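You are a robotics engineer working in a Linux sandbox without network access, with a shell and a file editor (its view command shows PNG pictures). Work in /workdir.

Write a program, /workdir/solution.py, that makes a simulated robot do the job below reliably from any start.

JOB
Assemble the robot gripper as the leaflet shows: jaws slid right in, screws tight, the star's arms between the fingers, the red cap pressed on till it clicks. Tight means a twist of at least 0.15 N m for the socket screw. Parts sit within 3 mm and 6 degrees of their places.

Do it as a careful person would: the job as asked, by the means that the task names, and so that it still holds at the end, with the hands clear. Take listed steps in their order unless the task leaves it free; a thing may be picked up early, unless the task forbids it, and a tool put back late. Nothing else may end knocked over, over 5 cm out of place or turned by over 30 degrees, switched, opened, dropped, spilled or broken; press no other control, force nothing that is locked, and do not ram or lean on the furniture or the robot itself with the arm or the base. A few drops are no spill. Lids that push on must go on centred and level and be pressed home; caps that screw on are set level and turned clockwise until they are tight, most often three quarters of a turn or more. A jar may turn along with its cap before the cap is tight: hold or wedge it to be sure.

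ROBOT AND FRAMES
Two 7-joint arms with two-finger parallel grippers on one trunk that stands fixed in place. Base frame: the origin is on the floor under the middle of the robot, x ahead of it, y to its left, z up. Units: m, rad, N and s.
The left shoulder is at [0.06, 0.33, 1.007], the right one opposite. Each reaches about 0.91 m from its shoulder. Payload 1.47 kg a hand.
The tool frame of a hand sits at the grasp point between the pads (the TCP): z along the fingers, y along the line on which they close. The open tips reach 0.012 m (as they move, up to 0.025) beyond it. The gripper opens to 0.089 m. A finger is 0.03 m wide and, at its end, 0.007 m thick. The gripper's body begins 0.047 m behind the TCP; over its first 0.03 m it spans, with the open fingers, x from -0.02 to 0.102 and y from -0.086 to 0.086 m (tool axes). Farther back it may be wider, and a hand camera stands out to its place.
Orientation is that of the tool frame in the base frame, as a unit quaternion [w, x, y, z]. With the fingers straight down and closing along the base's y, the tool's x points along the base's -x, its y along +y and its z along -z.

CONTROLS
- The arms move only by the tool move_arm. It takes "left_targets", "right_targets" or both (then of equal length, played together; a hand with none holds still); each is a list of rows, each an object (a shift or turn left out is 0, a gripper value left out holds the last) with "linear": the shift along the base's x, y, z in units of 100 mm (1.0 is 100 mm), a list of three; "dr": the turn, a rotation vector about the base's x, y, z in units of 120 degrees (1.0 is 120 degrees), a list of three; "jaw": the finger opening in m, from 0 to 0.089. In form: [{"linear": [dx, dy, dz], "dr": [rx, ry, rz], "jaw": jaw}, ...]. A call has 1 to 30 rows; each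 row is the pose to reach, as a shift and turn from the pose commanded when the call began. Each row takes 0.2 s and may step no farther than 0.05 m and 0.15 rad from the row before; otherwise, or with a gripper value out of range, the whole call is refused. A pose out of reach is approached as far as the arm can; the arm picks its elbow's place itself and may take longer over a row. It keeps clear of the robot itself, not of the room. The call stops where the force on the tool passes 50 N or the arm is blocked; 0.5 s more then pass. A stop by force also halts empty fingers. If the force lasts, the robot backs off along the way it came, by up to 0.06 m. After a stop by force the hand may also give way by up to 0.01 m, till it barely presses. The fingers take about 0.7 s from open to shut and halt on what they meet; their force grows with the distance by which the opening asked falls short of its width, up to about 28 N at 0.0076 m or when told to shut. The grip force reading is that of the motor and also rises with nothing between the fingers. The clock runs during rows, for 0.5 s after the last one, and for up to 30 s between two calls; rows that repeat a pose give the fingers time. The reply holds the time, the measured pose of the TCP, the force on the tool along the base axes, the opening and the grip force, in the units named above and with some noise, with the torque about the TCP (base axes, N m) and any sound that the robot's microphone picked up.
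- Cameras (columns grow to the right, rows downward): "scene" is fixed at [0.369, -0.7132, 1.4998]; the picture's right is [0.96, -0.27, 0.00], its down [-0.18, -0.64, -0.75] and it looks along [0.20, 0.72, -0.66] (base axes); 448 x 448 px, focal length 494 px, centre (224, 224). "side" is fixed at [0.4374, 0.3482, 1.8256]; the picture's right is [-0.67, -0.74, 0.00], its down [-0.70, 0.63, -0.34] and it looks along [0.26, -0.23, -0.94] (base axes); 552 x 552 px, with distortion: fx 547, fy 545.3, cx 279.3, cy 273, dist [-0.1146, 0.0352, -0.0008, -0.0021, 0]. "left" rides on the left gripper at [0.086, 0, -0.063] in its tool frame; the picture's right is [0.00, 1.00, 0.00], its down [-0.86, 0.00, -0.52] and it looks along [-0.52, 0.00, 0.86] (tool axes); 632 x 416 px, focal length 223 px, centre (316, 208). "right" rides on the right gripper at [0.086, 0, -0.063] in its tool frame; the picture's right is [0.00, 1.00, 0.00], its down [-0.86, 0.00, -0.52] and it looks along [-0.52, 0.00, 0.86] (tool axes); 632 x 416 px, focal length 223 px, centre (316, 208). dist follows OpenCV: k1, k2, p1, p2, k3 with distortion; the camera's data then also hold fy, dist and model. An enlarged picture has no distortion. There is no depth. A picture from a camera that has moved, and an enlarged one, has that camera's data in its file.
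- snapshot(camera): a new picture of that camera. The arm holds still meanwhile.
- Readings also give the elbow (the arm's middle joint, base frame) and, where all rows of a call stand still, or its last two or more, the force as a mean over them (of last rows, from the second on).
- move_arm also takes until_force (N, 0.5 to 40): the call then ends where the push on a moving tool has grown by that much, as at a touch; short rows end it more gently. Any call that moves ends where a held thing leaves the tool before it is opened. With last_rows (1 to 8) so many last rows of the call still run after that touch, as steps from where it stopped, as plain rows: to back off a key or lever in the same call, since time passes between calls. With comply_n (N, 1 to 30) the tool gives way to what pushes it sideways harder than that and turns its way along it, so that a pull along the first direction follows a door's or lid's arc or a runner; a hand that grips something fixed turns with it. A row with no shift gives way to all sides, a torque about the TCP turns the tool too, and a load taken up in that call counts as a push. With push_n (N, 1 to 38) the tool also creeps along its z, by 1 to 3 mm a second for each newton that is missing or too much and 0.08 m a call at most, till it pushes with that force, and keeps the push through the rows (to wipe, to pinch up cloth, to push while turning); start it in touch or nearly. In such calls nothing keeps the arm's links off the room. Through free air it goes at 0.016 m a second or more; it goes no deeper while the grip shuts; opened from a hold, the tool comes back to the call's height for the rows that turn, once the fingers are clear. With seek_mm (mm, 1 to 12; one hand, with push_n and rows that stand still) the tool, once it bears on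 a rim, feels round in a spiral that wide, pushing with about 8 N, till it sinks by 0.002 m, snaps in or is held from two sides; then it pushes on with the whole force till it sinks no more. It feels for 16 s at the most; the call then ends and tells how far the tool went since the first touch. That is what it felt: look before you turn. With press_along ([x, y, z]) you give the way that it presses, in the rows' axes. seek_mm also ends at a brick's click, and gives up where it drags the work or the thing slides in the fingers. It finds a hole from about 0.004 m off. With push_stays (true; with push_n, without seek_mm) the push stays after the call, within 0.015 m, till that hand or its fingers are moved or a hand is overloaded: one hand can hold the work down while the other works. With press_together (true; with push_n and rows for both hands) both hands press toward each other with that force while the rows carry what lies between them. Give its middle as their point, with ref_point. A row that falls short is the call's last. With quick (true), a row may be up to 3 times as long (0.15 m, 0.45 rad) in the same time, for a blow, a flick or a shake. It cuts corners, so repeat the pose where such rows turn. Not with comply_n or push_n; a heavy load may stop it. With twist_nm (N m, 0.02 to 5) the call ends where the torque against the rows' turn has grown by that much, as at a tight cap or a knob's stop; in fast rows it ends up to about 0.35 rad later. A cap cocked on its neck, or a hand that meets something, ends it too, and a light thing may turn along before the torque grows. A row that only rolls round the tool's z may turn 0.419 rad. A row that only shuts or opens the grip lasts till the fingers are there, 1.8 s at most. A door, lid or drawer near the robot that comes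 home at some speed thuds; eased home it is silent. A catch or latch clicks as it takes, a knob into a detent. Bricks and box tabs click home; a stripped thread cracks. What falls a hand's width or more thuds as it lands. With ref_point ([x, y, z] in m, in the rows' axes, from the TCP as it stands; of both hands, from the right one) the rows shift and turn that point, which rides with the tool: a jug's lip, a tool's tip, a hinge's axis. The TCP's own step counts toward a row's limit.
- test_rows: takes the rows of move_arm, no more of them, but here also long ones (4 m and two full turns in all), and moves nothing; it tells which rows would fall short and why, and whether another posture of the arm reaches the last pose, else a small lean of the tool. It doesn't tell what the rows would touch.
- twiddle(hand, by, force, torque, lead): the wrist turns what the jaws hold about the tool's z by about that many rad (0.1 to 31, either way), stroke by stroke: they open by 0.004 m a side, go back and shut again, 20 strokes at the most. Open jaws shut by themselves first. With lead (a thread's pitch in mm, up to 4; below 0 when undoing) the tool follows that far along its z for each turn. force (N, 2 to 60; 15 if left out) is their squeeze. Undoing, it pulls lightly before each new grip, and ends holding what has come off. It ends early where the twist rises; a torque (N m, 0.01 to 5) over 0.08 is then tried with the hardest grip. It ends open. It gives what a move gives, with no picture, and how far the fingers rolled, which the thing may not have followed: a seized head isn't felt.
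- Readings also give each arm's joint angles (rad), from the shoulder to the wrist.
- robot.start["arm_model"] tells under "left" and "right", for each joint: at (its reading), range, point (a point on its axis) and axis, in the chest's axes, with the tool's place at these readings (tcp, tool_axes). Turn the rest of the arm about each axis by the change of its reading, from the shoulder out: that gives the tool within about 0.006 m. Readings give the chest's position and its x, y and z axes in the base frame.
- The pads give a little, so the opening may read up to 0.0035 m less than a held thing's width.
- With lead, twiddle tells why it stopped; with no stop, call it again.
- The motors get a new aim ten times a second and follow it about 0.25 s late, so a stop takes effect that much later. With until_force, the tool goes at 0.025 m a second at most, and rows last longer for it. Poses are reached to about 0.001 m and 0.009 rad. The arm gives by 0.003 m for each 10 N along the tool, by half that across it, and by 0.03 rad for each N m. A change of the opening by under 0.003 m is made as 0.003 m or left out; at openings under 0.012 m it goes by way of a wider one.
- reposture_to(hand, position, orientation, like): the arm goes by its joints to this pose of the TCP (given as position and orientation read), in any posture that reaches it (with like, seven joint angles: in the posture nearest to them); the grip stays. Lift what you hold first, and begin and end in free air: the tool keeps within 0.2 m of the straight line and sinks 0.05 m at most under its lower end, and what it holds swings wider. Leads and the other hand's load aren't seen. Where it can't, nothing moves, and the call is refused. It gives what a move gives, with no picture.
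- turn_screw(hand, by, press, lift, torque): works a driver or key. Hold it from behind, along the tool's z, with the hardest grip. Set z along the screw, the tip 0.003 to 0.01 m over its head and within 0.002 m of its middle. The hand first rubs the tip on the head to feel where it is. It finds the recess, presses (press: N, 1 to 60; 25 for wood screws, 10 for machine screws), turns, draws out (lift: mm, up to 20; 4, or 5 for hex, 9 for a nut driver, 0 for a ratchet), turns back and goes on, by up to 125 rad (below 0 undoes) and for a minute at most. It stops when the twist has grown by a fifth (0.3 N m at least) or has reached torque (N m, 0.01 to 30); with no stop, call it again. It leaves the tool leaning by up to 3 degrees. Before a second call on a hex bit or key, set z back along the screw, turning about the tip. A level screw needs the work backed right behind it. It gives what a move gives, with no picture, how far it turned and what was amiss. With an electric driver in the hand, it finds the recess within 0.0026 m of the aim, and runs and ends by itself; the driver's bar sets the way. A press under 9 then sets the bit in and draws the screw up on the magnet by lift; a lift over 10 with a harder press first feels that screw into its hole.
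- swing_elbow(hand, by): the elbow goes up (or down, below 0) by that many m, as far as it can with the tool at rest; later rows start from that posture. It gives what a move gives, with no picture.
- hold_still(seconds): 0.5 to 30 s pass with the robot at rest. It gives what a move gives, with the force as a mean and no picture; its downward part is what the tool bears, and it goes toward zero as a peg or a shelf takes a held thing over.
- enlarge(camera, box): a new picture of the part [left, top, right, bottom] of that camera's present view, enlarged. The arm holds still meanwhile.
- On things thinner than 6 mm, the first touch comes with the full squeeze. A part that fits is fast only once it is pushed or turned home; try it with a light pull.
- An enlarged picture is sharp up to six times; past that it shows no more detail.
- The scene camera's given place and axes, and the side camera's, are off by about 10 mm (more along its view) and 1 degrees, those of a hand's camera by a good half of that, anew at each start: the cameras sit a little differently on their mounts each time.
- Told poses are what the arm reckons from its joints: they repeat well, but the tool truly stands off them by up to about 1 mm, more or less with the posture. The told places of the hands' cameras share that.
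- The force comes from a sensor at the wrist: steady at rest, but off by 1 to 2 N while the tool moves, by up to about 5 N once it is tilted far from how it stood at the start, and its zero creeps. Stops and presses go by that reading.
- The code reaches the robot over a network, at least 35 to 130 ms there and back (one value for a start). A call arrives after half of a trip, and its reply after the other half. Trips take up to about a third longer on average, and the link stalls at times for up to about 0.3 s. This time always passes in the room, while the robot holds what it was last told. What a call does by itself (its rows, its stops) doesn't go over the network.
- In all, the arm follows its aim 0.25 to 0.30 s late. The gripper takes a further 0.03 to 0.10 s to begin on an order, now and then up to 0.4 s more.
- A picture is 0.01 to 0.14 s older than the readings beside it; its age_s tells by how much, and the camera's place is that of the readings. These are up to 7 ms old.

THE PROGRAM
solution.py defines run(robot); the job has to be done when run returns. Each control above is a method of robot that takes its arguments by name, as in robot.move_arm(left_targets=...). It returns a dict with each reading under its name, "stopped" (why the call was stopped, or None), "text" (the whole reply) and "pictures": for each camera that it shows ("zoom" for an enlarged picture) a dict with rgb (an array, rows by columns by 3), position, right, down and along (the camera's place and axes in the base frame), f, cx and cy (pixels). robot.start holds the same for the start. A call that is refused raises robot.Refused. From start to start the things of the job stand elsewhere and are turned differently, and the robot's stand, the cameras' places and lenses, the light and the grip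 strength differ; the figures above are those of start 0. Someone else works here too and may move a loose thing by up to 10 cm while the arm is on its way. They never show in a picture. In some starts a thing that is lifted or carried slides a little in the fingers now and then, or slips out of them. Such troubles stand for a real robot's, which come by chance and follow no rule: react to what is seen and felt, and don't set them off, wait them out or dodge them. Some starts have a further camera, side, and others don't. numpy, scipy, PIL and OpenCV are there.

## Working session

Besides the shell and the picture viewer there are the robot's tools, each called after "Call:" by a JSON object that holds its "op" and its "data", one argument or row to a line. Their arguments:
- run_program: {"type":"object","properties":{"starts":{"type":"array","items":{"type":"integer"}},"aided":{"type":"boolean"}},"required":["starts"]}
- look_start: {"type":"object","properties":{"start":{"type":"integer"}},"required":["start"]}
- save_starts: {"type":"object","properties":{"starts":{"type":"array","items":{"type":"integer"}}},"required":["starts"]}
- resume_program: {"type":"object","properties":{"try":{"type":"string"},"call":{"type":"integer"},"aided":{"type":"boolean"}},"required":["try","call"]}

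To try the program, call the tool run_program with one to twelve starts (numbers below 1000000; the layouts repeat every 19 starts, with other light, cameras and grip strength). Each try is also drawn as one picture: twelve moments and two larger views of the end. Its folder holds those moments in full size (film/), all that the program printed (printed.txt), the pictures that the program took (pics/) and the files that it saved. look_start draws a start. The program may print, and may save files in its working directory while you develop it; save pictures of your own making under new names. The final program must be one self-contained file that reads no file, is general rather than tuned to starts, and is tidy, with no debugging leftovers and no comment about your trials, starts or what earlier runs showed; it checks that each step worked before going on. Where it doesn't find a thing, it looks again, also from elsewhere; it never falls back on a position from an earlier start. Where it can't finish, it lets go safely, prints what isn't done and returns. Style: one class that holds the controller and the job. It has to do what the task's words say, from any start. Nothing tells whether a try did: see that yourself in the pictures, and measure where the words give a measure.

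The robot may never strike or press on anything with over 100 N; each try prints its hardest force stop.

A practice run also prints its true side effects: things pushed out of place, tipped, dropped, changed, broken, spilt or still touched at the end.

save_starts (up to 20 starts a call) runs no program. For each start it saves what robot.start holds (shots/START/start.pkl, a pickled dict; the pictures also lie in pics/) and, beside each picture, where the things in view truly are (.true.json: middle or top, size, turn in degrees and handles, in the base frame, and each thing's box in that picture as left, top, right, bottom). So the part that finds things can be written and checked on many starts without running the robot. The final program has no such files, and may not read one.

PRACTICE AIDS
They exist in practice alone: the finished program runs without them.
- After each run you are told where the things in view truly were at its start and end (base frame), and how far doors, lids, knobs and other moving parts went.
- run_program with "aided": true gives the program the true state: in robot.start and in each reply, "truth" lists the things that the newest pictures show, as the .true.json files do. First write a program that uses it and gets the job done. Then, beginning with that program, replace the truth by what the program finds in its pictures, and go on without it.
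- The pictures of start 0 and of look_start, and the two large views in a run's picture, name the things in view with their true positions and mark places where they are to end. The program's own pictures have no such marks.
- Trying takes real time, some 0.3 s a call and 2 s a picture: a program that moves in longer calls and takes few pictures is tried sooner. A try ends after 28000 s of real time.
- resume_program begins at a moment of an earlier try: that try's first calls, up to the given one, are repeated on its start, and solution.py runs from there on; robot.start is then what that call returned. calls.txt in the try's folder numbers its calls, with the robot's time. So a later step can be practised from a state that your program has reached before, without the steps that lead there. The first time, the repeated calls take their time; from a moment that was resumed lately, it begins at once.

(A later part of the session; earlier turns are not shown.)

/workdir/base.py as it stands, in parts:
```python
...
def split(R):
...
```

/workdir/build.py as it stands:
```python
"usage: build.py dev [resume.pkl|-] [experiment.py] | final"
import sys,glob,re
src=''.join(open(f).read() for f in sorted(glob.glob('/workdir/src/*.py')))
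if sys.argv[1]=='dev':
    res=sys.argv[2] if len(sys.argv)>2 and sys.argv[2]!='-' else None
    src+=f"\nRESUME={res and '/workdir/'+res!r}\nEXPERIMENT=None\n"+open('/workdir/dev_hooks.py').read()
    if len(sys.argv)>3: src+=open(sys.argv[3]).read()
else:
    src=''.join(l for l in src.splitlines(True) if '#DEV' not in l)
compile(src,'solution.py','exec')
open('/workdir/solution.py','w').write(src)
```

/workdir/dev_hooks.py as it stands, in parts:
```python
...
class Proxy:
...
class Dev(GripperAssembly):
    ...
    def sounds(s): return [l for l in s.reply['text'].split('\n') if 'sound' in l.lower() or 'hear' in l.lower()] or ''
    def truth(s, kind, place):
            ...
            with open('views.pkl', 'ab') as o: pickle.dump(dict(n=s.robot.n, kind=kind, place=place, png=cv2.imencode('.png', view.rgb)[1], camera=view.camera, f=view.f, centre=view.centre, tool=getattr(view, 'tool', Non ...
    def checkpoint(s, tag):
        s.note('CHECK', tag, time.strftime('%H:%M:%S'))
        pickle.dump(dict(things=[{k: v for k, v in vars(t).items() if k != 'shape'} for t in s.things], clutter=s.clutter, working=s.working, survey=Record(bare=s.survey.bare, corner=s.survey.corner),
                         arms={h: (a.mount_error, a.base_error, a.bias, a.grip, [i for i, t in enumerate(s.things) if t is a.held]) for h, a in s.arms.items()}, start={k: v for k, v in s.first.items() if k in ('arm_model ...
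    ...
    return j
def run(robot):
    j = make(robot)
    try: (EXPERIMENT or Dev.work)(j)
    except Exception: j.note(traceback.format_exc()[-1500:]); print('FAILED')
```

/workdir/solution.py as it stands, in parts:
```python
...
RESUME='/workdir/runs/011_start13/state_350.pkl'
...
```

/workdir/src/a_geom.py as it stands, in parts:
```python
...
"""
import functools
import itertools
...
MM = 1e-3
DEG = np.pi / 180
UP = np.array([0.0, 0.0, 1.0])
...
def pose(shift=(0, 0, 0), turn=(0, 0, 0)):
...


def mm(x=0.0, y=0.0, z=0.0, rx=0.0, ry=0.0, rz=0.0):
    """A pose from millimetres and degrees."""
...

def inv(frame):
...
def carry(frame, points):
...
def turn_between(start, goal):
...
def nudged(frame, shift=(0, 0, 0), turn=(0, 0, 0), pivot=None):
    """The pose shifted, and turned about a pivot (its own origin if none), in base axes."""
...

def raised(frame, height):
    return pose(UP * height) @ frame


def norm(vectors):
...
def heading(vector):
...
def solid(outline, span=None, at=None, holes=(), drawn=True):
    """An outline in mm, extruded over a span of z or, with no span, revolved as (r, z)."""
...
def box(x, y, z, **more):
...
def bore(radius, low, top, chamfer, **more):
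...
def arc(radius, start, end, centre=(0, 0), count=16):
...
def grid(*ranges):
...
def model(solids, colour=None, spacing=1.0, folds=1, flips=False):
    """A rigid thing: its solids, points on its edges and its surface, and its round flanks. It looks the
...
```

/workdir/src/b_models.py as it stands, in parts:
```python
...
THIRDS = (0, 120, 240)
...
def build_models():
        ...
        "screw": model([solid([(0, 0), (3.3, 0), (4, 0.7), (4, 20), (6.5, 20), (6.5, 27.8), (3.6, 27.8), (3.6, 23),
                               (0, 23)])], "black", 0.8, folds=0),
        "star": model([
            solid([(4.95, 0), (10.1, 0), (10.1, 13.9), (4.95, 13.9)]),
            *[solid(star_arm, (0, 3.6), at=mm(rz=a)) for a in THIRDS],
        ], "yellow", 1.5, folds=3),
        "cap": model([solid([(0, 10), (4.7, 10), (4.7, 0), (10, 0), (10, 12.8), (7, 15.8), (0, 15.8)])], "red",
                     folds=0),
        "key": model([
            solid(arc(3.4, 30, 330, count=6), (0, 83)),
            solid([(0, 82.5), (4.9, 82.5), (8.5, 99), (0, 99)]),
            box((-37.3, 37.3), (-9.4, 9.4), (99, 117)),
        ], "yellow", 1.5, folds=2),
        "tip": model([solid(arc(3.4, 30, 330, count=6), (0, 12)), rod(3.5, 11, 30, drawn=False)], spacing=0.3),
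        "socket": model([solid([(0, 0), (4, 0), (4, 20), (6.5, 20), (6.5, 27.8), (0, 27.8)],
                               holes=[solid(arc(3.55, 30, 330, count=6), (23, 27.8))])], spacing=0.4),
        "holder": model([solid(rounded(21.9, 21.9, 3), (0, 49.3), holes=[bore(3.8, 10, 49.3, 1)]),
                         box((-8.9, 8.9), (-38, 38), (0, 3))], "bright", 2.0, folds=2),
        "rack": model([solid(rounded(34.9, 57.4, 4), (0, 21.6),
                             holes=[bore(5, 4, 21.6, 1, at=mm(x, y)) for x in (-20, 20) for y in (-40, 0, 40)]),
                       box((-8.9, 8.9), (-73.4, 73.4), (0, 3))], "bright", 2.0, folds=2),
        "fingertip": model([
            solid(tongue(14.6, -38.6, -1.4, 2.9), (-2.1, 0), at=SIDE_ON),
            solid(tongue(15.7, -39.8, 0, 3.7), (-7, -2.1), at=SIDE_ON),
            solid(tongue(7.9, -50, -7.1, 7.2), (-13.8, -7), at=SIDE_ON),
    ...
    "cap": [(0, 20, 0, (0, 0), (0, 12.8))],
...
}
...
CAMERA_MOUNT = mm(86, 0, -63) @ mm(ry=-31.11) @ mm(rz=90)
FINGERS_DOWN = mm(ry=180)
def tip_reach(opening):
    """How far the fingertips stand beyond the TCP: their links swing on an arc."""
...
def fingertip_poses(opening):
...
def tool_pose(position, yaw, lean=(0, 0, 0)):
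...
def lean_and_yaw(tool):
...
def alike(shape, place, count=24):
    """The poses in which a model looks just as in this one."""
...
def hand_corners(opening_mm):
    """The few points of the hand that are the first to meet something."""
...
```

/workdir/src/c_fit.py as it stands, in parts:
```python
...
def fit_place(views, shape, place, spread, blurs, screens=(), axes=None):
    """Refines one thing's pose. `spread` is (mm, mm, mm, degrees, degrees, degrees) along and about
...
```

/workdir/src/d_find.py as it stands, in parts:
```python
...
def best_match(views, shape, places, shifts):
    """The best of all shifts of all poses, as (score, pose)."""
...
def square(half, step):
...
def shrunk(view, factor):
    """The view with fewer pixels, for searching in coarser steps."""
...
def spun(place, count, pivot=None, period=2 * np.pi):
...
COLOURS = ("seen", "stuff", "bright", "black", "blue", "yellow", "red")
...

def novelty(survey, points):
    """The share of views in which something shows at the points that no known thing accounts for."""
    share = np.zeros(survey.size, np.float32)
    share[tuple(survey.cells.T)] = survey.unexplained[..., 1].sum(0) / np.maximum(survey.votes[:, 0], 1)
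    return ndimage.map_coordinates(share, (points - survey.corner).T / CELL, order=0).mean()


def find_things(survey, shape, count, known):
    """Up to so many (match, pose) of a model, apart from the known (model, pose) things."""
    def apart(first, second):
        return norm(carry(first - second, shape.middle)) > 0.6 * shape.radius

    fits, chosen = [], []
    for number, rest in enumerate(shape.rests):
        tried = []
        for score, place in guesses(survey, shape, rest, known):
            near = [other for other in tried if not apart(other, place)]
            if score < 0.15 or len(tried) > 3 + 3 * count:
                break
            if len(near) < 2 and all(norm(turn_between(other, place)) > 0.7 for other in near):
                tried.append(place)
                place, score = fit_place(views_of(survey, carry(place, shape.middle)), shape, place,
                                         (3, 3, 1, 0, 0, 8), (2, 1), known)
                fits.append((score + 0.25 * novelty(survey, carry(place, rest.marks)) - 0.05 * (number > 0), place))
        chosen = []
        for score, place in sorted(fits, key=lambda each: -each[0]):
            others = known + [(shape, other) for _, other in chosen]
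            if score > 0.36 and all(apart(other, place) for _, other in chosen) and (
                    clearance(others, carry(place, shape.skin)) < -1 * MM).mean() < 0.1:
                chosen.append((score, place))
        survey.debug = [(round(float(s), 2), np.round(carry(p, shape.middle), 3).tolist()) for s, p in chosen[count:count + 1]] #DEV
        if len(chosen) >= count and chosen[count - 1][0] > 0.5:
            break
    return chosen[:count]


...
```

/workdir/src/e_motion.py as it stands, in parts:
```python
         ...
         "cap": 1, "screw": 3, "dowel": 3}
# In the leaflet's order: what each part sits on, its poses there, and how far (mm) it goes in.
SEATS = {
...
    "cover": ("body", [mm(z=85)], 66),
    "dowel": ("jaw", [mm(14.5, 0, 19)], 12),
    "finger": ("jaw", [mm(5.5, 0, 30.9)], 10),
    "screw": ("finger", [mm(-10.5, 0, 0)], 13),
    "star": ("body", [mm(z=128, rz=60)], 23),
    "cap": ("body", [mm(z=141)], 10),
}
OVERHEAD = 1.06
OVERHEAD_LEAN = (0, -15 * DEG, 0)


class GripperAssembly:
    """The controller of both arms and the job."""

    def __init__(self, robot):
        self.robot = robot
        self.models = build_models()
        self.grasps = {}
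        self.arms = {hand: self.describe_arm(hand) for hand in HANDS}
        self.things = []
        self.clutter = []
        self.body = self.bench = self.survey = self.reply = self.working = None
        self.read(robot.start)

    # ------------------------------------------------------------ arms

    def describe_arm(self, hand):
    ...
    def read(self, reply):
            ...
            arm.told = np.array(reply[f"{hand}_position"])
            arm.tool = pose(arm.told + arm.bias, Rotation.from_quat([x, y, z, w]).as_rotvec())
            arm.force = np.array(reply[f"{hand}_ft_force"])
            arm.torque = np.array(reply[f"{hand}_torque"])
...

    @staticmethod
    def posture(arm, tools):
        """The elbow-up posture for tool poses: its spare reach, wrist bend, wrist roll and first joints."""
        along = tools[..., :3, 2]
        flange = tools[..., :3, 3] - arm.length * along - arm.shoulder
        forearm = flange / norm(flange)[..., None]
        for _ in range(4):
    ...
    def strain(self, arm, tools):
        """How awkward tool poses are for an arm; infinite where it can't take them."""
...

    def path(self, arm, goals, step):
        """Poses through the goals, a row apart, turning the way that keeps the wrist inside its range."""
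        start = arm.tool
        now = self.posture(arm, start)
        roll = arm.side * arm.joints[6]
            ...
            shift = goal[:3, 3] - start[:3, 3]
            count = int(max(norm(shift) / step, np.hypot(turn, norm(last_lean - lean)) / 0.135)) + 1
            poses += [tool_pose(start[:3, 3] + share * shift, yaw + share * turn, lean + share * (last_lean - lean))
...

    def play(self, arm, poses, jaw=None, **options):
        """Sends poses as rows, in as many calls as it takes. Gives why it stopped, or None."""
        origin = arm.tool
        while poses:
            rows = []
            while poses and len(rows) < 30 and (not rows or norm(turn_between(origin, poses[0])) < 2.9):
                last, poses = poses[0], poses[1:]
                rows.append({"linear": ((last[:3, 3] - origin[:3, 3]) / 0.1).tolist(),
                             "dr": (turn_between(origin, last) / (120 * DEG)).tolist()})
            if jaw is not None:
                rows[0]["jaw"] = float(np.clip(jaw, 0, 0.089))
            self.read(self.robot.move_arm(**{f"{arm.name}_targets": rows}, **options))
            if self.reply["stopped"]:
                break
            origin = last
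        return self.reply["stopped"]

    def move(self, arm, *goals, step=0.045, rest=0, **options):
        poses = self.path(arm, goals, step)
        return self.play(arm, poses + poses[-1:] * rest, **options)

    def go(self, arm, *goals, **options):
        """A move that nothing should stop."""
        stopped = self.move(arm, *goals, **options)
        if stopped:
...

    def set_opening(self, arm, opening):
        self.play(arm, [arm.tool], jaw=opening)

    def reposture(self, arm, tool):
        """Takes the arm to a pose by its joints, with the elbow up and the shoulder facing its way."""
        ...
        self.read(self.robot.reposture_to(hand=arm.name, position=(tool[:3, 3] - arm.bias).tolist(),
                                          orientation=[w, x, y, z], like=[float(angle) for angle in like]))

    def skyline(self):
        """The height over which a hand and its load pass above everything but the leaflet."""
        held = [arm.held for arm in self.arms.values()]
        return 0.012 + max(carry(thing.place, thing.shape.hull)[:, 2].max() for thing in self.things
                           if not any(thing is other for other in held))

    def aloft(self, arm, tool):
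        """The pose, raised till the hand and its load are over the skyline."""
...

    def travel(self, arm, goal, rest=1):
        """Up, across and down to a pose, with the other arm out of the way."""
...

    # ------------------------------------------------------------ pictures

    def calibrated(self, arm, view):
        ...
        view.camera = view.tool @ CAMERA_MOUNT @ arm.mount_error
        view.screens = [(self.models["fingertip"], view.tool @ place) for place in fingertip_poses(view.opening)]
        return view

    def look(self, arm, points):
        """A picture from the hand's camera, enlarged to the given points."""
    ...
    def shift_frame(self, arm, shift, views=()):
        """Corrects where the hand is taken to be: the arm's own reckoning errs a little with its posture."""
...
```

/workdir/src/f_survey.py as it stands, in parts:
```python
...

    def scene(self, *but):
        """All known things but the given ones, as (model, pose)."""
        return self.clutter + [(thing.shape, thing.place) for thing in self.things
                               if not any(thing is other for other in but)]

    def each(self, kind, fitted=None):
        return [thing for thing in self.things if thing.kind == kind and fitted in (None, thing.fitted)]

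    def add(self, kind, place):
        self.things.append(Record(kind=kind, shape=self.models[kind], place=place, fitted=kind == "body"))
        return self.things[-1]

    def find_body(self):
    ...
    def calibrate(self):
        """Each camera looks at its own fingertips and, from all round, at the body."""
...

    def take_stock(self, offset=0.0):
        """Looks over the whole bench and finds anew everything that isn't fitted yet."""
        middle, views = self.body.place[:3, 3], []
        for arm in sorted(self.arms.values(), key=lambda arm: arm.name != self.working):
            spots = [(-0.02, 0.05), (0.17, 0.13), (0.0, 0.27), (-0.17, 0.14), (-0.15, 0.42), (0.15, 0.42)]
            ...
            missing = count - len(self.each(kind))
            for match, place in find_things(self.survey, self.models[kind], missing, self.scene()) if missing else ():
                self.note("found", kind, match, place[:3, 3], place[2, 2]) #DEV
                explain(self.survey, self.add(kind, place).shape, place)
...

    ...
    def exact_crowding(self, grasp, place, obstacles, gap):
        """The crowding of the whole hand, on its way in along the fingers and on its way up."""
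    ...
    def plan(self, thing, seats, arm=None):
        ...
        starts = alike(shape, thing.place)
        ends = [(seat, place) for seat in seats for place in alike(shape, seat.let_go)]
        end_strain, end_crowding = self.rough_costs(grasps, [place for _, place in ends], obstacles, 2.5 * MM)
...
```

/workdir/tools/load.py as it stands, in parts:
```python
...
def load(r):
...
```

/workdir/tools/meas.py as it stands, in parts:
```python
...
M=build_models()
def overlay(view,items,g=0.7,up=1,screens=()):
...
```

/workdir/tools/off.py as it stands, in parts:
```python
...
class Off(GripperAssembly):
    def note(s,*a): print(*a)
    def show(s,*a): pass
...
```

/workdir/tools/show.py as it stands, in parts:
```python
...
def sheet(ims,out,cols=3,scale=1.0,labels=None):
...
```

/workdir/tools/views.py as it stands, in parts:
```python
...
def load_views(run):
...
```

```bash
cd /workdir && python3 - <<'E'
def sub(p,a,b,new):
    s=open(p).read(); i=s.index(a); k=s.index(b,i) if b else len(s); open(p,'w').write(s[:i]+new+s[k:])
def rep(p,a,b):
    s=open(p).read(); assert a in s,a; open(p,'w').write(s.replace(a,b))
rep('src/a_geom.py','def raised(frame, height):','''def between(start, goal, share):
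    return nudged(start, share * (goal - start)[:3, 3], share * turn_between(start, goal))


def separation(first, second):
    """How far apart two poses are, with their turn counted at a lever of 0.1 m."""
    return norm((first - second)[:3, 3]) + 0.1 * norm(turn_between(first, second))


def raised(frame, height):''')
sub('src/b_models.py','        "key": model(','        "tip"','''        "key": model([
            solid(arc(3.4, 30, 330, count=6), (0, 89)),
            solid([(0, 88.5), (4.9, 88.5), (8.5, 105), (0, 105)]),
            box((-37.3, 37.3), (-9.4, 9.4), (105, 123)),
        ], "yellow", 1.5, folds=2),
''')
rep('src/b_models.py','holes=[bore(3.8, 10, 49.3, 1)]','holes=[bore(4, 4, 49.3, 1)]')
rep('src/b_models.py','"key": [(0, 20, 0, (-12, 12), (101, 115))],','"key": [(0, 20, 0, (-12, 12), (107, 121)), (90, 5.9, 0, (0, 0), (60, 75))],')
p='src/e_motion.py'
sub(p,'# In the leaflet','OVERHEAD = ','''# In the leaflet's order: what each part sits on, its poses there, and how far (mm) it goes in.
SEATS = {
    "sleeve": ("body", [mm(z=40)], 45),
    "piston": ("body", [mm(z=40)], 45),
    "jaw": ("body", [mm(rz=a) @ mm(38.5, 0, 66) for a in THIRDS], 48),
    "cover": ("piston", [mm(z=45)], 66),
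    "dowel": ("jaw", [mm(14.5, 0, 19)], 12),
    "finger": ("jaw", [mm(5.5, 0, 30.9)], 10),
    "screw": ("finger", [mm(-10.5, 0, -0.9)], 14),
    "key": ("holder", [mm(z=4, rz=90)], 45),
    "star": ("piston", [mm(z=88, rz=60)], 23),
    "cap": ("piston", [mm(z=102)], 9),
}
SLEEVE_FALL = 27 * MM
SCREW_HEAD = 27.8 * MM
SCREW_LEAD = 1.25 * MM / (2 * np.pi)
SCREW_TRAVEL = 6.2 * MM
TIGHT = 0.3
HEX = 60 * DEG
''')
rep(p,'''        self.read(robot.start)
''','''        self.read(robot.start)
        for arm in self.arms.values():
            arm.sent = arm.tool
''')
rep(p,'''        self.clutter = []
        self.body =''','''        self.clutter = []
        self.misses = []
        self.surveys = 0
        self.body =''')
rep(p,'''        start = arm.tool
        now =''','''        start = self.aim(arm)
        now =''')
rep(p,'    def path(self, arm, goals, step):','''    @staticmethod
    def aim(arm):
        """The pose last commanded; the arm comes to rest some tenths of a millimetre off it."""
        return pose(arm.bias) @ arm.sent

    def path(self, arm, goals, step, turn_step):''')
rep(p,'norm(last_lean - lean)) / 0.135)','norm(last_lean - lean)) / turn_step)')
sub(p,'    def play(self','    def go(self','''    def play(self, arm, poses, jaw=None, **options):
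        """Sends poses as rows, in as many calls as it takes. Gives why it stopped, or None."""
        while poses:
            line = [self.aim(arm)]
            while poses and len(line) <= 30 and norm(turn_between(line[0], poses[0])) < 2.9:
                line, poses = line + poses[:1], poses[1:]
            rows = [{"linear": ((row - line[0])[:3, 3] / 0.1).tolist(),
                     "dr": (turn_between(line[0], row) / (120 * DEG)).tolist()} for row in line[1:]]
            if jaw is not None:
                rows[0]["jaw"] = float(np.clip(jaw, 0, 0.089))
            if self.read(self.robot.move_arm(**{f"{arm.name}_targets": rows}, **options))["stopped"]:
                passed = [between(a, b, share) for a, b in zip(line, line[1:]) for share in np.linspace(0, 1, 13)]
                line, poses = [min(passed, key=lambda each: separation(each, arm.tool))], []
            arm.sent = pose(-arm.bias) @ line[-1]
            if arm.held and arm.opening < 3 * MM:
                lost, arm.held = arm.held, None
                raise RuntimeError(f"the {lost.kind} slipped out of the fingers")
        return self.reply["stopped"]

    def move(self, arm, *goals, step=0.045, turn_step=0.135, rest=0, **options):
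        poses = self.path(arm, goals, step, turn_step)
        return self.play(arm, poses + poses[-1:] * rest, **options)

''')
rep(p,'self.play(arm, [arm.tool], jaw=opening)','self.play(arm, [self.aim(arm)], jaw=opening)')
rep(p,'    def set_opening(self','''    def arrive(self, arm, *goals, **options):
        """Goes through free air and comes to rest. Where the arm then stands also tells where its aim lies."""
        self.go(arm, *goals, rest=2, **options)
        astray = separation(self.aim(arm), arm.tool) > 2.5 * MM
        if astray: self.note("  astray", self.apart(np.eye(4), self.aim(arm), arm.tool), arm.force, arm.joints) #DEV
        arm.sent = pose(-arm.bias) @ between(self.aim(arm), arm.tool, 1 if astray else 0.3)
        if astray:
            self.go(arm, goals[-1], rest=2)

    def set_opening(self''')
rep(p,'''like=[float(angle) for angle in like]))
''','''like=[float(angle) for angle in like]))
        arm.sent = pose(-arm.bias) @ arm.tool
''')
rep(p,'return 0.012 + max(','return 0.028 + max(')
sub(p,'    def travel(self','    # ------------------------------------------------------------ pictures','''    def travel(self, arm, goal):
        """Up, across and down to a pose, with the other arm out of the way."""
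        if self.working not in (None, arm.name):
            self.park(self.arms[self.working])
        self.working = arm.name
        up, over = self.aloft(arm, self.aim(arm)), self.aloft(arm, goal)
        self.arrive(arm, up, up, over, over, goal)

    def park(self, arm):
        """Takes an arm out of the way, and brings its elbow back up if it has wandered."""
        self.travel(arm, arm.park)
        if abs(arm.joints[2]) > 0.5:
            self.reposture(arm, arm.park)

''')
p='src/f_survey.py'
rep(p,'''place=place, fitted=kind == "body"))''','''place=place, fitted=kind == "body", seat=None,
                                  tight=False))''')
sub(p,'    def take_stock(self','        for arm in sorted','''    def take_stock(self):
        """Looks over the whole bench, each time from other spots, and finds anew all that isn't fitted."""
        middle, views = self.body.place[:3, 3], []
        offset = (0, 0.04, -0.04, 0.08, -0.08)[self.surveys % 5]
        self.surveys += 1
''')
rep(p,'''            for match, place in find_things(self.survey, self.models[kind], missing, self.scene()) if missing else ():
''','''            misses = [thing.place for thing in self.misses if thing.kind == kind]
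            for match, place in find_things(self.survey, self.models[kind], missing, self.scene(), misses):
''')
rep(p,'for place in alike(shape, seat.let_go)]','for place in alike(shape, self.release_place(seat))]')
p='src/d_find.py'
rep(p,'''def find_things(survey, shape, count, known):
    """Up to so many (match, pose) of a model, apart from the known (model, pose) things."""''','''def find_things(survey, shape, count, known, misses=()):
    """Up to so many (match, pose) of a model, apart from the known (model, pose) things.
    A pose counts for less near the misses, where a closer look has shown nothing."""''')
rep(p,'for number, rest in enumerate(shape.rests):','for number, rest in enumerate(shape.rests if count else ()):')
rep(p,'''                fits.append((score + 0.25 * novelty(survey, carry(place, rest.marks)) - 0.05 * (number > 0), place))
''','''                score += 0.25 * novelty(survey, carry(place, rest.marks), shape.colour) - 0.05 * (number > 0)
                fits.append((score - 0.1 * sum(not apart(miss, place) for miss in misses), place))
''')
rep(p,'shape.skin)) < -1 * MM).mean() < 0.1','shape.skin)) < -2 * MM).mean() < 0.1')
sub(p,'def novelty','    return ndimage.map_coord','''def novelty(survey, points, colour):
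    """The share of views in which something of a colour shows at the points that no known thing accounts for."""
    share = np.zeros(survey.size, np.float32)
    shown = survey.unexplained[..., [1, COLOURS.index(colour)]].sum(0).mean(1)
    share[tuple(survey.cells.T)] = shown / np.maximum(survey.votes[:, 0], 1)
''')
E
cat > src/g_handle.py <<'E'

    # ------------------------------------------------------------ measuring things

    def look_at(self, arm, shape, place, margin=0.01):
        return self.look(arm, carry(place, grid(*zip(shape.low - margin, shape.high + margin))))

    def viewpoint(self, arm, point, yaw, aside):
        """A handy pose over the skyline, near the given yaw, from which the camera looks down on a point."""
        choices = []
        for turn in np.arange(-6, 6) * 30 * DEG:
            tool = self.aloft(arm, tool_pose(point, yaw + turn))
            for _ in range(3):
                camera = tool @ CAMERA_MOUNT
                ray = camera[:3, :3] @ (aside, -0.45, 1)
                miss = point - camera[:3, 3] - ray * (point[2] - camera[2, 3]) / min(ray[2], -0.3)
                tool = self.aloft(arm, tool_pose(tool[:3, 3] + miss * (1, 1, 0), yaw + turn))
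            choices.append((self.strain(arm, tool) + 0.3 * abs(turn) + 8 * (1 + tool[2, 2]), tool))
        return min(choices, key=lambda choice: choice[0])[1]

    def inspect(self, arm, thing, yaw):
        """Measures a loose thing from two sides. Fails if it isn't where it was."""
        shape, others = thing.shape, self.scene(thing)
        middle, views = carry(thing.place, shape.middle), []
        for aside in (-0.3, 0.3):
            self.travel(arm, self.viewpoint(arm, middle, yaw, aside))
            yaw = lean_and_yaw(arm.tool)[1]
            views.append(self.look_at(arm, shape, thing.place, 0.012))
        coarse = [shrunk(view, 260 / view.f) for view in views]
        turns = [nudged(place, turn=UP * angle * DEG, pivot=middle) for angle in (-8, 0, 8)
                 for place in spun(thing.place, 2, middle)]
        start = best_match(coarse, shape, turns, square(7.5 * MM, 1.5 * MM))[1]
        place, match = max((fit_place(views, shape, each, (2, 2, 3, 0, 0, 4), (1.5, 0.7, 0.3), others)
                            for each in (start, thing.place)), key=lambda result: result[1])
        leaning, better = fit_place(views, shape, place, (2, 2, 3, 8, 8, 4), (2, 1, 0.5, 0.3), others, pose(middle))
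        self.note("  inspect", thing.kind, (place - thing.place)[:3, 3] / MM, match, better, norm(turn_between(place, leaning)) / DEG) #DEV
        if better > match + 0.08:
            place, match = leaning, better
        self.show(views, shape, place) #DEV
        if match < 0.3:
            self.misses.append(thing)
            raise RuntimeError(f"the {thing.kind} is not where it was")
        thing.place = place
        sunk = self.bench - carry(place, shape.hull)[:, 2].min()
        if abs(sunk) < 2.2 * MM and thing.kind not in ("screw", "key"):
            thing.place = raised(place, sunk)
            self.shift_frame(arm, UP * sunk)

    def measure_grip(self, arm):
        """Measures how the held thing sits in the fingers. Gives how far it has slid in them."""
        shape, expected = arm.held.shape, arm.tool @ arm.grip
        view = self.look_at(arm, shape, expected)
        pads, others = arm.tool @ pose(UP * (tip_reach(arm.opening) - 4 * MM)), self.scene(arm.held)
        place, match = fit_place([view], shape, expected, (0.5, 0.4, 0.25, 0.7, 2, 0.7), (1, 0.5, 0.25), others, pads)
        first = match #DEV
        if match < 0.6:
            coarse = shrunk(view, 200 / view.f)
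            slides = grid(np.arange(-12, 12.1, 0.8), [0], np.arange(-8, 20, 0.8)) * MM @ arm.tool[:3, :3].T
            starts = [best_match([coarse], shape, [pads @ mm(ry=pitch) @ inv(pads) @ expected], slides)
                      for pitch in (0, -6, 6, -12, 12, -20, 20, -30, 30)]
            for _, start in starts[:1] + sorted(starts[1:], key=lambda each: -each[0])[:2]:
                slid, better = fit_place([view], shape, start, (2, 0.4, 2, 0.7, 3, 0.7), (1, 0.5, 0.25), others, pads)
                if better > match + 0.08:
                    place, match = slid, better
        self.note("  grip", self.apart(pads, expected, place), first, match, arm.opening) #DEV
        self.show([view], shape, place) #DEV
        if match < 0.25:
            raise RuntimeError(f"the {arm.held.kind} sits askew in the fingers")
        arm.grip = inv(arm.tool) @ place
        return separation(expected, place)

    def take_bearings(self, arm):
        """A view of the assembly, by which the hand's place is set right."""
        view = self.look(arm, carry(self.body.place, np.array([(x, y, z) for x, y in arc(0.064, 0, 360)
                                                                for z in (0.07, 0.125)] + [UP * 0.16])))
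        fitted = [(thing.shape, thing.place) for thing in self.things if thing.seat]
        place, match = fit_place([view], self.body.shape, self.body.place, (1.5, 1.5, 1.5, 0, 0, 0),
                                 (1.5, 0.7, 0.3, 0.2), fitted)
        self.note("  bearings", (self.body.place - place)[:3, 3] / MM, match, arm.base_error / MM) #DEV
        if match > 0.35:
            self.shift_frame(arm, (self.body.place - place)[:3, 3], [view])
        return view

    def locate(self, views, thing, wide=False):
        """Measures a fitted thing, which has some play on its seat. Gives the match."""
        others = self.scene(thing, *[arm.held for arm in self.arms.values()])
        starts = [thing.place]
        if wide:
            starts += [thing.place @ stray for stray in STRAYS.get(thing.kind, ())]
        fits = [fit_place(views, thing.shape, start, PLAY[thing.kind], (1.5, 0.7, 0.3), others, start)
                for start in starts]
        place, match = max(fits, key=lambda result: result[1] + 0.08 * (result is fits[0]))
        self.note("  locate", thing.kind, self.apart(thing.place, thing.place, place), match, self.truth(thing.kind, place)) #DEV
        self.show(views, thing.shape, place, others) #DEV
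        if match > 0.35:
            self.displace(thing, place @ inv(thing.place))
        return match

    def displace(self, thing, motion):
        """Notes that a thing has moved, and with it all that sits on it."""
        thing.place = motion @ thing.place
        for other in self.things:
            if other.seat and other.seat.host is thing and other.kind != "cover":
                self.displace(other, motion)

    # ------------------------------------------------------------ handling things

    def take(self, thing, plan):
        """Closes the fingers on a thing, after a last look from just above it."""
        arm, grasp = plan.arm, plan.grasp
        back = pose(-UP * (grasp.depth + 0.01))
        self.set_opening(arm, grasp.width + 2 * plan.gap)
        self.travel(arm, plan.start @ grasp.tool @ back)
        view = self.look_at(arm, thing.shape, thing.place)
        start, match = fit_place([view], thing.shape, plan.start, (0.4, 0.4, 0.4, 0, 0, 1), (1, 0.5, 0.25),
                                 self.scene(thing))
        self.note("  before", self.apart(arm.tool, plan.start, start), match) #DEV
        self.show([view], thing.shape, start) #DEV
        if match < 0.25:
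            raise RuntimeError(f"the {thing.kind} is not where it was")
        tool = start @ grasp.tool
        self.go(arm, tool @ back, tool, step=0.005, until_force=5)
        self.set_opening(arm, 0)
        self.note("  closed", arm.opening, grasp.width, arm.force, self.apart(arm.tool, tool, arm.tool)) #DEV
        if not -4.5 * MM < arm.opening - grasp.width < 2 * MM:
            self.set_opening(arm, grasp.width + 2 * plan.gap)
            raise RuntimeError(f"the fingers did not close on the {thing.kind}")
        thing.place, arm.held, arm.grip = start, thing, inv(arm.tool) @ start

    def lift(self, arm):
        self.go(arm, raised(self.aim(arm), 0.02), step=0.007)
        self.go(arm, raised(self.aim(arm), 0.03), step=0.015)

    def let_go(self, arm):
        """Opens the fingers a little and takes them up and off the thing."""
        thing = arm.held
        thing.place, arm.held = arm.tool @ arm.grip, None
        self.set_opening(arm, arm.opening + 5 * MM)
        rise = carry(thing.place, thing.shape.hull)[:, 2].max() + 0.012 - carry(arm.tool, hand_corners(20))[:, 2].min()
        self.arrive(arm, raised(self.aim(arm), rise), step=0.012)

    def shifted_to(self, arm, point):
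        """The aim that takes the held thing's foot to a point by a shift alone, which leaves its lean as measured."""
        return pose(point - (arm.tool @ arm.grip - arm.tool + self.aim(arm))[:3, 3]) @ self.aim(arm)

    def set_down(self, arm, place):
        """Lowers the held thing to a place till it touches, and lets go."""
        self.travel(arm, raised(place, 0.04) @ inv(arm.grip))
        with contextlib.suppress(RuntimeError):
            self.measure_grip(arm)
        tool = place @ inv(arm.grip)
        self.go(arm, raised(tool, 0.025))
        self.move(arm, raised(tool, -1.5 * MM), step=1.5 * MM, until_force=3)
        self.let_go(arm)

    @staticmethod
    def release_place(seat):
        """Where a part is let go: on its seat, but for the sleeve, which the fingers can't follow into the bore."""
        return raised(seat.host.place @ seat.offset, {"sleeve": SLEEVE_FALL, "jaw": 0.5 * MM}.get(seat.kind, 0))

    def insert(self, arm, seat):
        """Slides the held part onto its seat. Where it catches, it backs off, measures and tries a little aside."""
        depth = seat.depth - SLEEVE_FALL * (seat.kind == "sleeve")
        way = -np.eye(3)[0 if seat.kind == "jaw" else 2]

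        def place_at(short):
            return self.release_place(seat) @ pose(-way * short)

        def short_by():
            return -way @ (inv(place_at(0)) @ arm.tool @ arm.grip)[:3, 3]

        self.travel(arm, place_at(depth + 0.016) @ inv(arm.grip))
        for aside in np.array([(0, 0), (0, 0), (1, 0), (-1, 0), (0, 1), (0, -1)]) * 0.9 * MM:
            self.measure_grip(arm)
            view = self.take_bearings(arm) if seat.host.fitted else self.look_at(arm, seat.host.shape, seat.host.place)
            if seat.host is not self.body:
                self.locate([view], seat.host)
            aside = aside[0] * (UP if seat.kind == "jaw" else arm.tool[:3, 0]) + aside[1] * arm.tool[:3, 1]
            self.arrive(arm, place_at(depth + 0.004) @ inv(arm.grip))
            steps = np.r_[np.arange(depth + 0.002, depth - 0.004, -1.2 * MM), np.arange(depth - 0.004, 0.002, -2.5 * MM),
                          1 * MM, 0, 0 if seat.kind == "sleeve" else -1.2 * MM]
            free = arm.force #DEV
            self.play(arm, [self.shifted_to(arm, place_at(short)[:3, 3] + aside * short / depth) for short in steps],
                      until_force=7)
            self.note("  insert", bool(self.reply["stopped"]), self.apart(place_at(0), place_at(0), arm.tool @ arm.grip), arm.force - free, self.sounds()) #DEV
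            if seat.kind == "cap" and short_by() < depth - 1 * MM:
                return
            if short_by() > 2 * MM:
                self.measure_grip(arm)
            if short_by() < 2 * MM:
                return
            self.arrive(arm, self.shifted_to(arm, place_at(depth + 0.008)[:3, 3]), step=0.006)
        raise RuntimeError(f"the {seat.kind} does not go in")
E
cat > src/h_job.py <<'E'

    # ------------------------------------------------------------ the key

    def sweep(self, arm, grip, screw):
        """The key's yaws from which and to which an arm can turn it clockwise over a screw."""
        over = carry(screw.place, UP * (SCREW_HEAD + 0.01))
        yaws = heading(over - arm.shoulder) - heading(inv(grip)[:3, 0]) + np.arange(126, -127, -2) * DEG
        runs = ndimage.label(np.isfinite(self.strain(arm, np.array([pose(over, UP * yaw) for yaw in yaws]) @ inv(grip))))[0]
        return yaws[runs == np.bincount(runs)[1:].argmax() + 1][[0, -1]] if runs.any() else yaws[[0, 0]]

    def plan_key(self, key):
        """Holds the handle by its ends, leaning no more than it takes to reach the screws with long strokes."""
        best = Record(cost=np.inf)
        for arm, start, pitch in itertools.product(self.arms.values(), alike(key.shape, key.place), range(0, 37, 4)):
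            tool = mm(z=114, rz=90) @ FINGERS_DOWN @ mm(ry=pitch) @ pose(UP * (0.019 - tip_reach(0.076)))
            grasp = Record(tool=tool, width=0.076, depth=0.032)
            sixths = np.array([(np.ptp(self.sweep(arm, inv(tool), screw)) - 10 * DEG) // HEX
                               for screw in self.each("screw") if not screw.tight])
            if sixths.min() > 0:
                cost = (6 * (1 / sixths).sum() + 0.02 * pitch + self.exact_crowding(grasp, start, self.scene(key), 6 * MM)
                        + self.strain(arm, np.array([start, raised(start, 0.065)]) @ tool).max())
                if cost < best.cost:
                    best = Record(cost=cost, arm=arm, grasp=grasp, gap=6 * MM, start=start)
        if np.isinf(best.cost):
            raise RuntimeError("there is no way to reach the screws with the key")
        return best

    def sight_socket(self, arm, screw):
        """Measures the key's tip and, in the same picture, the place and turn of the screw's socket."""
        key = arm.tool @ arm.grip
        view = self.look(arm, np.r_[carry(key, square(0.008, 0.008)), carry(raised(screw.place, 0.024), square(0.01, 0.01))])
        tip, tip_match = fit_place([view], self.models["tip"], key, (0, 0, 0, 0.7, 0.7, 0), (1, 0.5, 0.25, 0.12),
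                                   axes=key @ mm(z=114))
        others = self.scene(screw, arm.held)
        head = fit_place([view], screw.shape, screw.place, (2, 2, 0, 0, 0, 0), (1.5, 0.7, 0.3, 0.15), others)[0]
        head, match = max((fit_place([view], self.models["socket"], start, (0, 0, 0, 0, 0, 15), (0.3, 0.15, 0.1), others)
                           for start in spun(head, 4, period=HEX)), key=lambda result: result[1])
        self.note("  socket", self.apart(arm.tool, key, tip)[:3], tip_match, self.apart(np.eye(4), screw.place, head), match, heading(head[:3, 0]) / DEG % 60, self.truth("screw", head)) #DEV
        self.show([view], self.models["tip"], tip); self.show([view], self.models["socket"], head, others) #DEV
        if tip_match > 0.35:
            arm.grip = inv(arm.tool) @ tip
        if match > 0.35:
            screw.place = head

    def turn_key(self, arm, angle, step, sink, **options):
        """Turns the key about the upright through its tip. Gives why it stopped, or None."""
        tip, count = (arm.tool @ arm.grip)[:3, 3], int(abs(angle) / step) + 1
        return self.play(arm, [nudged(self.aim(arm), -UP * sink * share, UP * angle * share, tip)
                               for share in np.arange(1, count + 1) / count], **options)

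    def engage(self, arm, screw):
        """Lowers the key's tip into the socket, rocking it if it stands on the rim. Tells whether it is in."""
        head = carry(screw.place, UP * SCREW_HEAD)
        for rock in (0, -7, 14, -21):
            depth = head[2] - (arm.tool @ arm.grip)[2, 3]
            if rock:
                self.turn_key(arm, rock * DEG, 0.06, 1 * MM)
            self.play(arm, [self.shifted_to(arm, head - UP * each) for each in np.arange(depth, 5 * MM, 1 * MM)[1:]],
                      until_force=6)
            self.note("   engage", rock, ((arm.tool @ arm.grip)[:3, 3] - head) / MM, arm.force, bool(self.reply["stopped"])) #DEV
            if head[2] - (arm.tool @ arm.grip)[2, 3] > 2.2 * MM:
                return True
        return False

    def tighten(self, arm, screw):
        """Drives a screw home stroke by stroke, till it takes the full twist."""
        first, last = self.sweep(arm, arm.grip, screw)

        def over(yaw, height):
            return pose(carry(screw.place, UP * (SCREW_HEAD + height)), UP * yaw) @ inv(arm.grip)

        def key_yaw():
            return heading((arm.tool @ arm.grip)[:3, 0])

        self.travel(arm, over((first + last) / 2, 0.02))
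        misses, sure = 0, False
        while not screw.tight:
            if not sure:
                self.arrive(arm, over((first + last) / 2, 0.016))
                if self.measure_grip(arm) > 6 * MM:
                    raise RuntimeError("the key has slid in the fingers")
                self.take_bearings(arm)
                self.sight_socket(arm, screw)
            start = first - (first - heading(screw.place[:3, 0])) % HEX
            self.arrive(arm, over(start, 0.006), over(start, 0.003))
            sure = self.engage(arm, screw)
            misses += not sure
            if sure:
                stopped = self.turn_key(arm, last - start, 0.13, SCREW_LEAD * (start - last), twist_nm=0.1)
                turned = (start - key_yaw() + 0.1) % (2 * np.pi) - 0.1 - 4 * DEG
                screw.place = nudged(screw.place, -UP * SCREW_LEAD * turned, -UP * turned)
                self.note("   turned", turned / DEG, stopped, arm.force, arm.torque, ((arm.tool @ arm.grip)[:3, 3] - carry(screw.place, UP * SCREW_HEAD)) / MM, self.peek(arm, screw)) #DEV
                if stopped:
                    screw.tight = self.probe(arm, screw)
                self.turn_key(arm, 4 * DEG, 0.1, 0)
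            self.go(arm, raised(self.aim(arm), 0.011), step=0.003)
            self.note("   out", arm.force) #DEV
            if misses > 5:
                raise RuntimeError("the key does not go into the screw")

    # ------------------------------------------------------------ the leaflet's steps

    def seats(self, kind):
        """The seats for this kind of part that are still empty."""
        host, offsets, depth = SEATS[kind]
        taken = [thing.seat for thing in self.each(kind) if thing.seat]
        return [Record(kind=kind, host=thing, offset=offset, depth=depth * MM)
                for thing in self.each(host) for offset in offsets
                if not any(seat.host is thing and seat.offset is offset for seat in taken)]

    def transfer(self, thing, seats):
        plan = self.plan(thing, seats)
        self.inspect(plan.arm, thing, lean_and_yaw(plan.start @ plan.grasp.tool)[1])
        plan = self.plan(thing, seats, plan.arm)
        self.note("  plan", plan.arm.name, plan.cost, plan.grasp.depth, plan.grasp.cost, np.arccos(-plan.grasp.tool[2, 2]) / DEG, plan.seat is None) #DEV
        arm, seat = plan.arm, plan.seat
        self.take(thing, plan)
        self.lift(arm)
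        if seat is None:
            self.set_down(arm, plan.end)
            return
        likeness = inv(plan.end) @ self.release_place(seat)
        arm.grip, thing.place = arm.grip @ likeness, thing.place @ likeness
        self.insert(arm, seat)
        if thing.kind == "cap":
            self.press(arm, seat)
        self.let_go(arm)
        thing.place, thing.seat, thing.fitted = seat.host.place @ seat.offset, seat, True
        self.locate([self.look_at(arm, thing.shape, thing.place)], thing)

    def prepare(self):
        for arm in self.arms.values():
            self.reposture(arm, arm.park)
            self.set_opening(arm, 0.03)
        self.find_body()
        self.calibrate()
        self.take_stock()
E
python3 - <<'E'
def rep(p,a,b):
    s=open(p).read(); assert a in s,a; open(p,'w').write(s.replace(a,b))
rep('src/a_geom.py','import functools','import contextlib\nimport functools')
rep('src/e_motion.py','SLEEVE_FALL = ','''# How much play (mm along and degrees about its own axes) a thing has in its place, and where it may stray to.
PLAY = {
    "holder": (2, 2, 1, 0, 0, 1), "sleeve": (0.5, 0.5, 3, 0, 0, 0), "piston": (0.4, 0.4, 0.3, 0.6, 0.6, 0),
    "jaw": (1.5, 0.5, 0, 0, 0, 1.5), "cover": (1, 1, 1, 0, 0, 0), "dowel": (0.5, 0.5, 1, 0, 0, 0),
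    "finger": (1.5, 1, 0.2, 0, 0, 3), "screw": (1, 1, 1, 0, 0, 0), "key": (1, 1, 2, 1, 1, 4),
    "star": (0.7, 0.7, 1, 0, 0, 4), "cap": (0.5, 0.5, 2, 0, 0, 0),
}
STRAYS = {
    "jaw": [mm(x) for x in range(4, 21, 4)],
    "finger": [mm(x) for x in range(4, 21, 4)] + [mm(9, rz=a) @ mm(-9) for a in (-20, -10, 10, 20)],
    "star": [mm(rz=a) for a in range(-30, 31, 6)],
    "cap": [mm(z=4), mm(z=8)],
}
SLEEVE_FALL = ''')
rep('src/e_motion.py','''in fingertip_poses(view.opening)]
        return view''','''in fingertip_poses(view.opening)]
        view.load = [(arm.held.shape, view.tool @ arm.grip)] if arm.held else []
        return view''')
E
grep -n "screens" src/c_fit.py
```

```text
10:                  screens=[], edges=None, colours=None)
35:def screened(points, eye, screens, margin):
36:    """Which points (base frame) are hidden by any of the (model, pose) screens."""
39:    for shape, place in screens:
49:def visible_edges(view, shape, place, screens=()):
57:    fingers = [screen for screen in view.screens if screen[1] is not place]
58:    shown = ~screened(carry(place, points), view.camera[:3, 3], screens, -0.2 * MM)
105:    A term is (view, model, screens, places); places(numbers) gives the camera's and the model's pose.
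119:        for view, shape, screens, places in terms:
121:            edges = visible_edges(view, shape, place, screens)
146:def fit_place(views, shape, place, spread, blurs, screens=(), axes=None):
157:    terms = [(view, shape, screens, lambda numbers, camera=view.camera: (camera, moved(numbers)))
```

```bash
cd /workdir && cat > tools/ed.py <<'E'
def sub(p,a,b,new):
    s=open(p).read(); i=s.index(a); k=s.index(b,i) if b else len(s); open(p,'w').write(s[:i]+new+s[k:])
def rep(p,a,b):
    s=open(p).read(); assert a in s,a; open(p,'w').write(s.replace(a,b))
A,B,C,D,E,F,G,H=['src/'+n+'.py' for n in 'a_geom b_models c_fit d_find e_motion f_survey g_handle h_job'.split()]
E
python3 - <<'X'
exec(open('tools/ed.py').read())
rep(E,'''        view.load = [(arm.held.shape, view.tool @ arm.grip)] if arm.held else []
''','')
sub(F,'    def scene(self','    def each(','''    def scene(self, *but):
        """All known things but the given ones, as (model, pose). A held thing's place is where it was taken from."""
        held = {id(arm.held): arm.tool @ arm.grip for arm in self.arms.values() if arm.held}
        return self.clutter + [(thing.shape, held.get(id(thing), thing.place)) for thing in self.things
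                               if not any(thing is other for other in but)]

''')
rep(G,'''        fitted = [(thing.shape, thing.place) for thing in self.things if thing.seat]
''','')
rep(G,'(1.5, 0.7, 0.3, 0.2), fitted)','(1.5, 0.7, 0.3, 0.2), self.scene(self.body))')
P='dev_hooks.py'
sub(P,'    def checkpoint','def run(','''    def peek(s, arm, screw):
        if not s.robot.truth: return ''
        s.robot.enlarge(camera=arm.name, box=[216, 60, 416, 300]); return s.truth('screw', screw.place) + s.truth('jaw', screw.place)
    def checkpoint(s, tag):
        s.note('CHECK', tag, time.strftime('%H:%M:%S'))
        for t in s.things + s.misses: t.shape = None
        pickle.dump(dict(new=1, things=s.things, misses=s.misses, surveys=s.surveys, clutter=s.clutter, working=s.working, survey=Record(bare=s.survey.bare, corner=s.survey.corner),
                         arms={h: dict(mount_error=a.mount_error, base_error=a.base_error, bias=a.bias, grip=a.grip, held=a.held, sent=a.sent) for h, a in s.arms.items()}, start={k: v for k, v in s.first.items() if k in ('arm_model', 'pictures', 'chest position')}), open(f'state_{s.robot.n}.pkl', 'wb'))
        for t in s.things + s.misses: t.shape = s.models[t.kind]
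def make(robot):
    p = Proxy(robot); st = None
    if RESUME:
        st = pickle.load(open(RESUME, 'rb')); p.start = {**robot.start, **st['start']}; p.n = int(RESUME.split('_')[-1][:-4])
        p.start = {**p.hold_still(seconds=0.5), **st['start']}
    j = Dev(p); j.first = p.start
    if st:
        if 'new' in st:
            j.things, j.misses, j.surveys = st['things'], st['misses'], st['surveys']
            for t in j.things: t.shape = j.models[t.kind]
            for h, a in j.arms.items(): vars(a).update(st['arms'][h])
        else:
            for t in st['things']: vars(j.add(t['kind'], t['place'])).update(t)
            for h, a in j.arms.items(): a.mount_error, a.base_error, a.bias, a.grip, held = st['arms'][h]
        j.body = j.things[0]; j.bench = j.body.place[2, 3]; j.clutter, j.working, j.survey = st['clutter'], st['working'], st['survey']
        j.read(p.start)
    return j
''')
X
cat > e1.py <<'E'
def EXPERIMENT(j):
    for kind in SEATS:
        for t in j.each(kind, True):
            t.seat = min(j.seats(kind), key=lambda s: norm((s.host.place @ s.offset - t.place)[:3, 3])); t.place = t.seat.host.place @ t.seat.offset
    key = j.each('key')[0]; key.place = raised(key.place, -0.006)
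    plan = j.plan_key(key); arm = plan.arm
    j.inspect(arm, key, lean_and_yaw(plan.start @ plan.grasp.tool)[1]); plan = j.plan_key(key)
    j.note('plan', plan.cost, plan.grasp.tool[2, 2])
    plan.grasp.tool = mm(z=114, rz=90) @ FINGERS_DOWN @ mm(ry=24) @ pose(UP * (0.019 - tip_reach(0.076)))
    j.take(key, plan); j.lift(arm)
    screw = j.each('screw', True)[0]
    def probe(arm, screw):
        j.checkpoint('probe')
        for k in range(14):
            j.turn_key(arm, -3 * DEG, 0.1, 0); j.note('  probe', heading((arm.tool @ arm.grip)[:3, 0]) / DEG, arm.torque, arm.force, arm.opening, j.sounds(), j.peek(arm, screw) if k % 2 else '')
            if arm.torque[2] > 1.5: break
        j.turn_key(arm, 5 * DEG, 0.1, 0); j.note('  eased', arm.torque)
        return True
    j.probe = probe
    j.checkpoint('key')
    j.tighten(arm, screw)
    j.checkpoint('turned')
E
python3 build.py dev runs/010_start13/state_331.pkl e1.py
```

```text
(no output)
```

Call:
{"op": "resume_program", "data": {
  "try": "010_start13",
  "call": 331,
  "aided": true
}}

```text
start 13: the program ran to its end; ended at 621 s after 15 calls; force stops 0; side effects: gripper key is still touched; picture: runs/014_start13/film.png
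truly, at the start (base frame, m): bronze guide sleeve middle [0.485, -0.026, 0.752], turned -166.0 degrees; piston middle [0.64, 0.213, 0.796], turned -175.0 degrees; blue chip cover middle [0.697, -0.29, 0.748], turned -131.0 degrees; black base jaw middle [0.561, -0.039, 0.755], turned -2.0 degrees; dowel pin middle [0.522, -0.462, 0.751], turned -138.0 degrees; aluminium finger middle [0.492, 0.039, 0.771], turned -16.0 degrees; black base jaw middle [0.398, 0.008, 0.755], turned 99.0 degrees; dowel pin middle [0.524, -0.38, 0.751], turned 117.0 degrees; aluminium finger middle [0.644, 0.116, 0.771], turned 153.0 degrees; black base jaw middle [0.457, 0.166, 0.755], turned -156.0 degrees; dowel pin middle [0.344, -0.442, 0.751], turned 99.0 degrees; aluminium finger middle [0.539, 0.178, 0.771], turned -33.0 degrees; brass pusher star middle [0.53, -0.522, 0.747], turned -77.0 degrees; socket screw middle [0.465, -0.355, 0.758], turned -90.0 degrees; socket screw middle [0.465, -0.395, 0.758], turned -90.0 degrees; socket screw middle [0.465, -0.435, 0.758], turned -90.0 degrees
truly, at the end (base frame, m): piston middle [0.56, -0.15, 0.835], turned -154.0 degrees; blue chip cover middle [0.56, -0.15, 0.832], turned -138.0 degrees; black base jaw middle [0.599, -0.15, 0.821], turned 0.0 degrees; aluminium finger middle [0.604, -0.149, 0.868], turned 0.0 degrees; black base jaw middle [0.541, -0.116, 0.821], turned 120.0 degrees; dowel pin middle [0.534, -0.104, 0.836], turned 146.0 degrees; aluminium finger middle [0.438, -0.036, 0.752], turned -18.0 degrees; black base jaw middle [0.541, -0.184, 0.821], turned -120.0 degrees; aluminium finger middle [0.538, -0.189, 0.868], turned -121.0 degrees; brass pusher star middle [0.53, -0.522, 0.747], turned -77.0 degrees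; socket screw middle [0.543, -0.179, 0.85], turned -30.0 degrees; socket screw middle [0.594, -0.15, 0.85], turned -82.0 degrees; socket screw middle [0.465, -0.435, 0.758], turned -90.0 degrees; red retaining cap middle [0.539, -0.426, 0.748], turned -72.0 degrees; tee handle hex key middle [0.542, -0.179, 0.943], turned -73.0 degrees; leaflet middle [0.891, -0.177, 0.873], turned -89.0 degrees
FAILED
```

```bash
cd /workdir; sed 's/; the commanded pose.*got//; s/(right hand): the force on the tool changed by as much as was asked/F/' runs/014_start13/out.txt | cut -c1-330
```

```text
604s #336   inspect key [0.14 -0.48 0.12] 0.50 0.62 2.18
604s #336 plan 4.62 -1.00
609s #339   before [-0.05 0.18 0.32 0.09 0.01 -0.19] 0.56
614s #341   closed 0.0762 0.0760 [-0.1 0.1 2.5] [0.31 0.26 -0.44 -0.22 0.11 0.15]
616s #343 CHECK key 03:09:19
621s #346   grip [-3.8 -2.2 1.2 0.9 -0.5 0.7] 0.46 0.60 0.0762
621s #346 Traceback (most recent call last):
  File "solution.py", line 1816, in run
    try: (EXPERIMENT or Dev.work)(j)
         ~~~~~~~~~~~~~~~~~~~~~~~~^^^
  File "solution.py", line 1838, in EXPERIMENT
    j.tighten(arm, screw)
    ~~~~~~~~~^^^^^^^^^^^^
  File "solution.py", line 1694, in tighten
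    raise RuntimeError("the key has slid in the fingers")
RuntimeError: the key has slid in the fingers
```

```bash
cd /workdir && python3 - <<'E'
exec(open('tools/views.py').read())
V=load_views('014_start13')
sheet([overlay(v,[(M['key'],v.place)],0.8) for v in V],'v/a.png',2)
E
```

```text
(no output)
```

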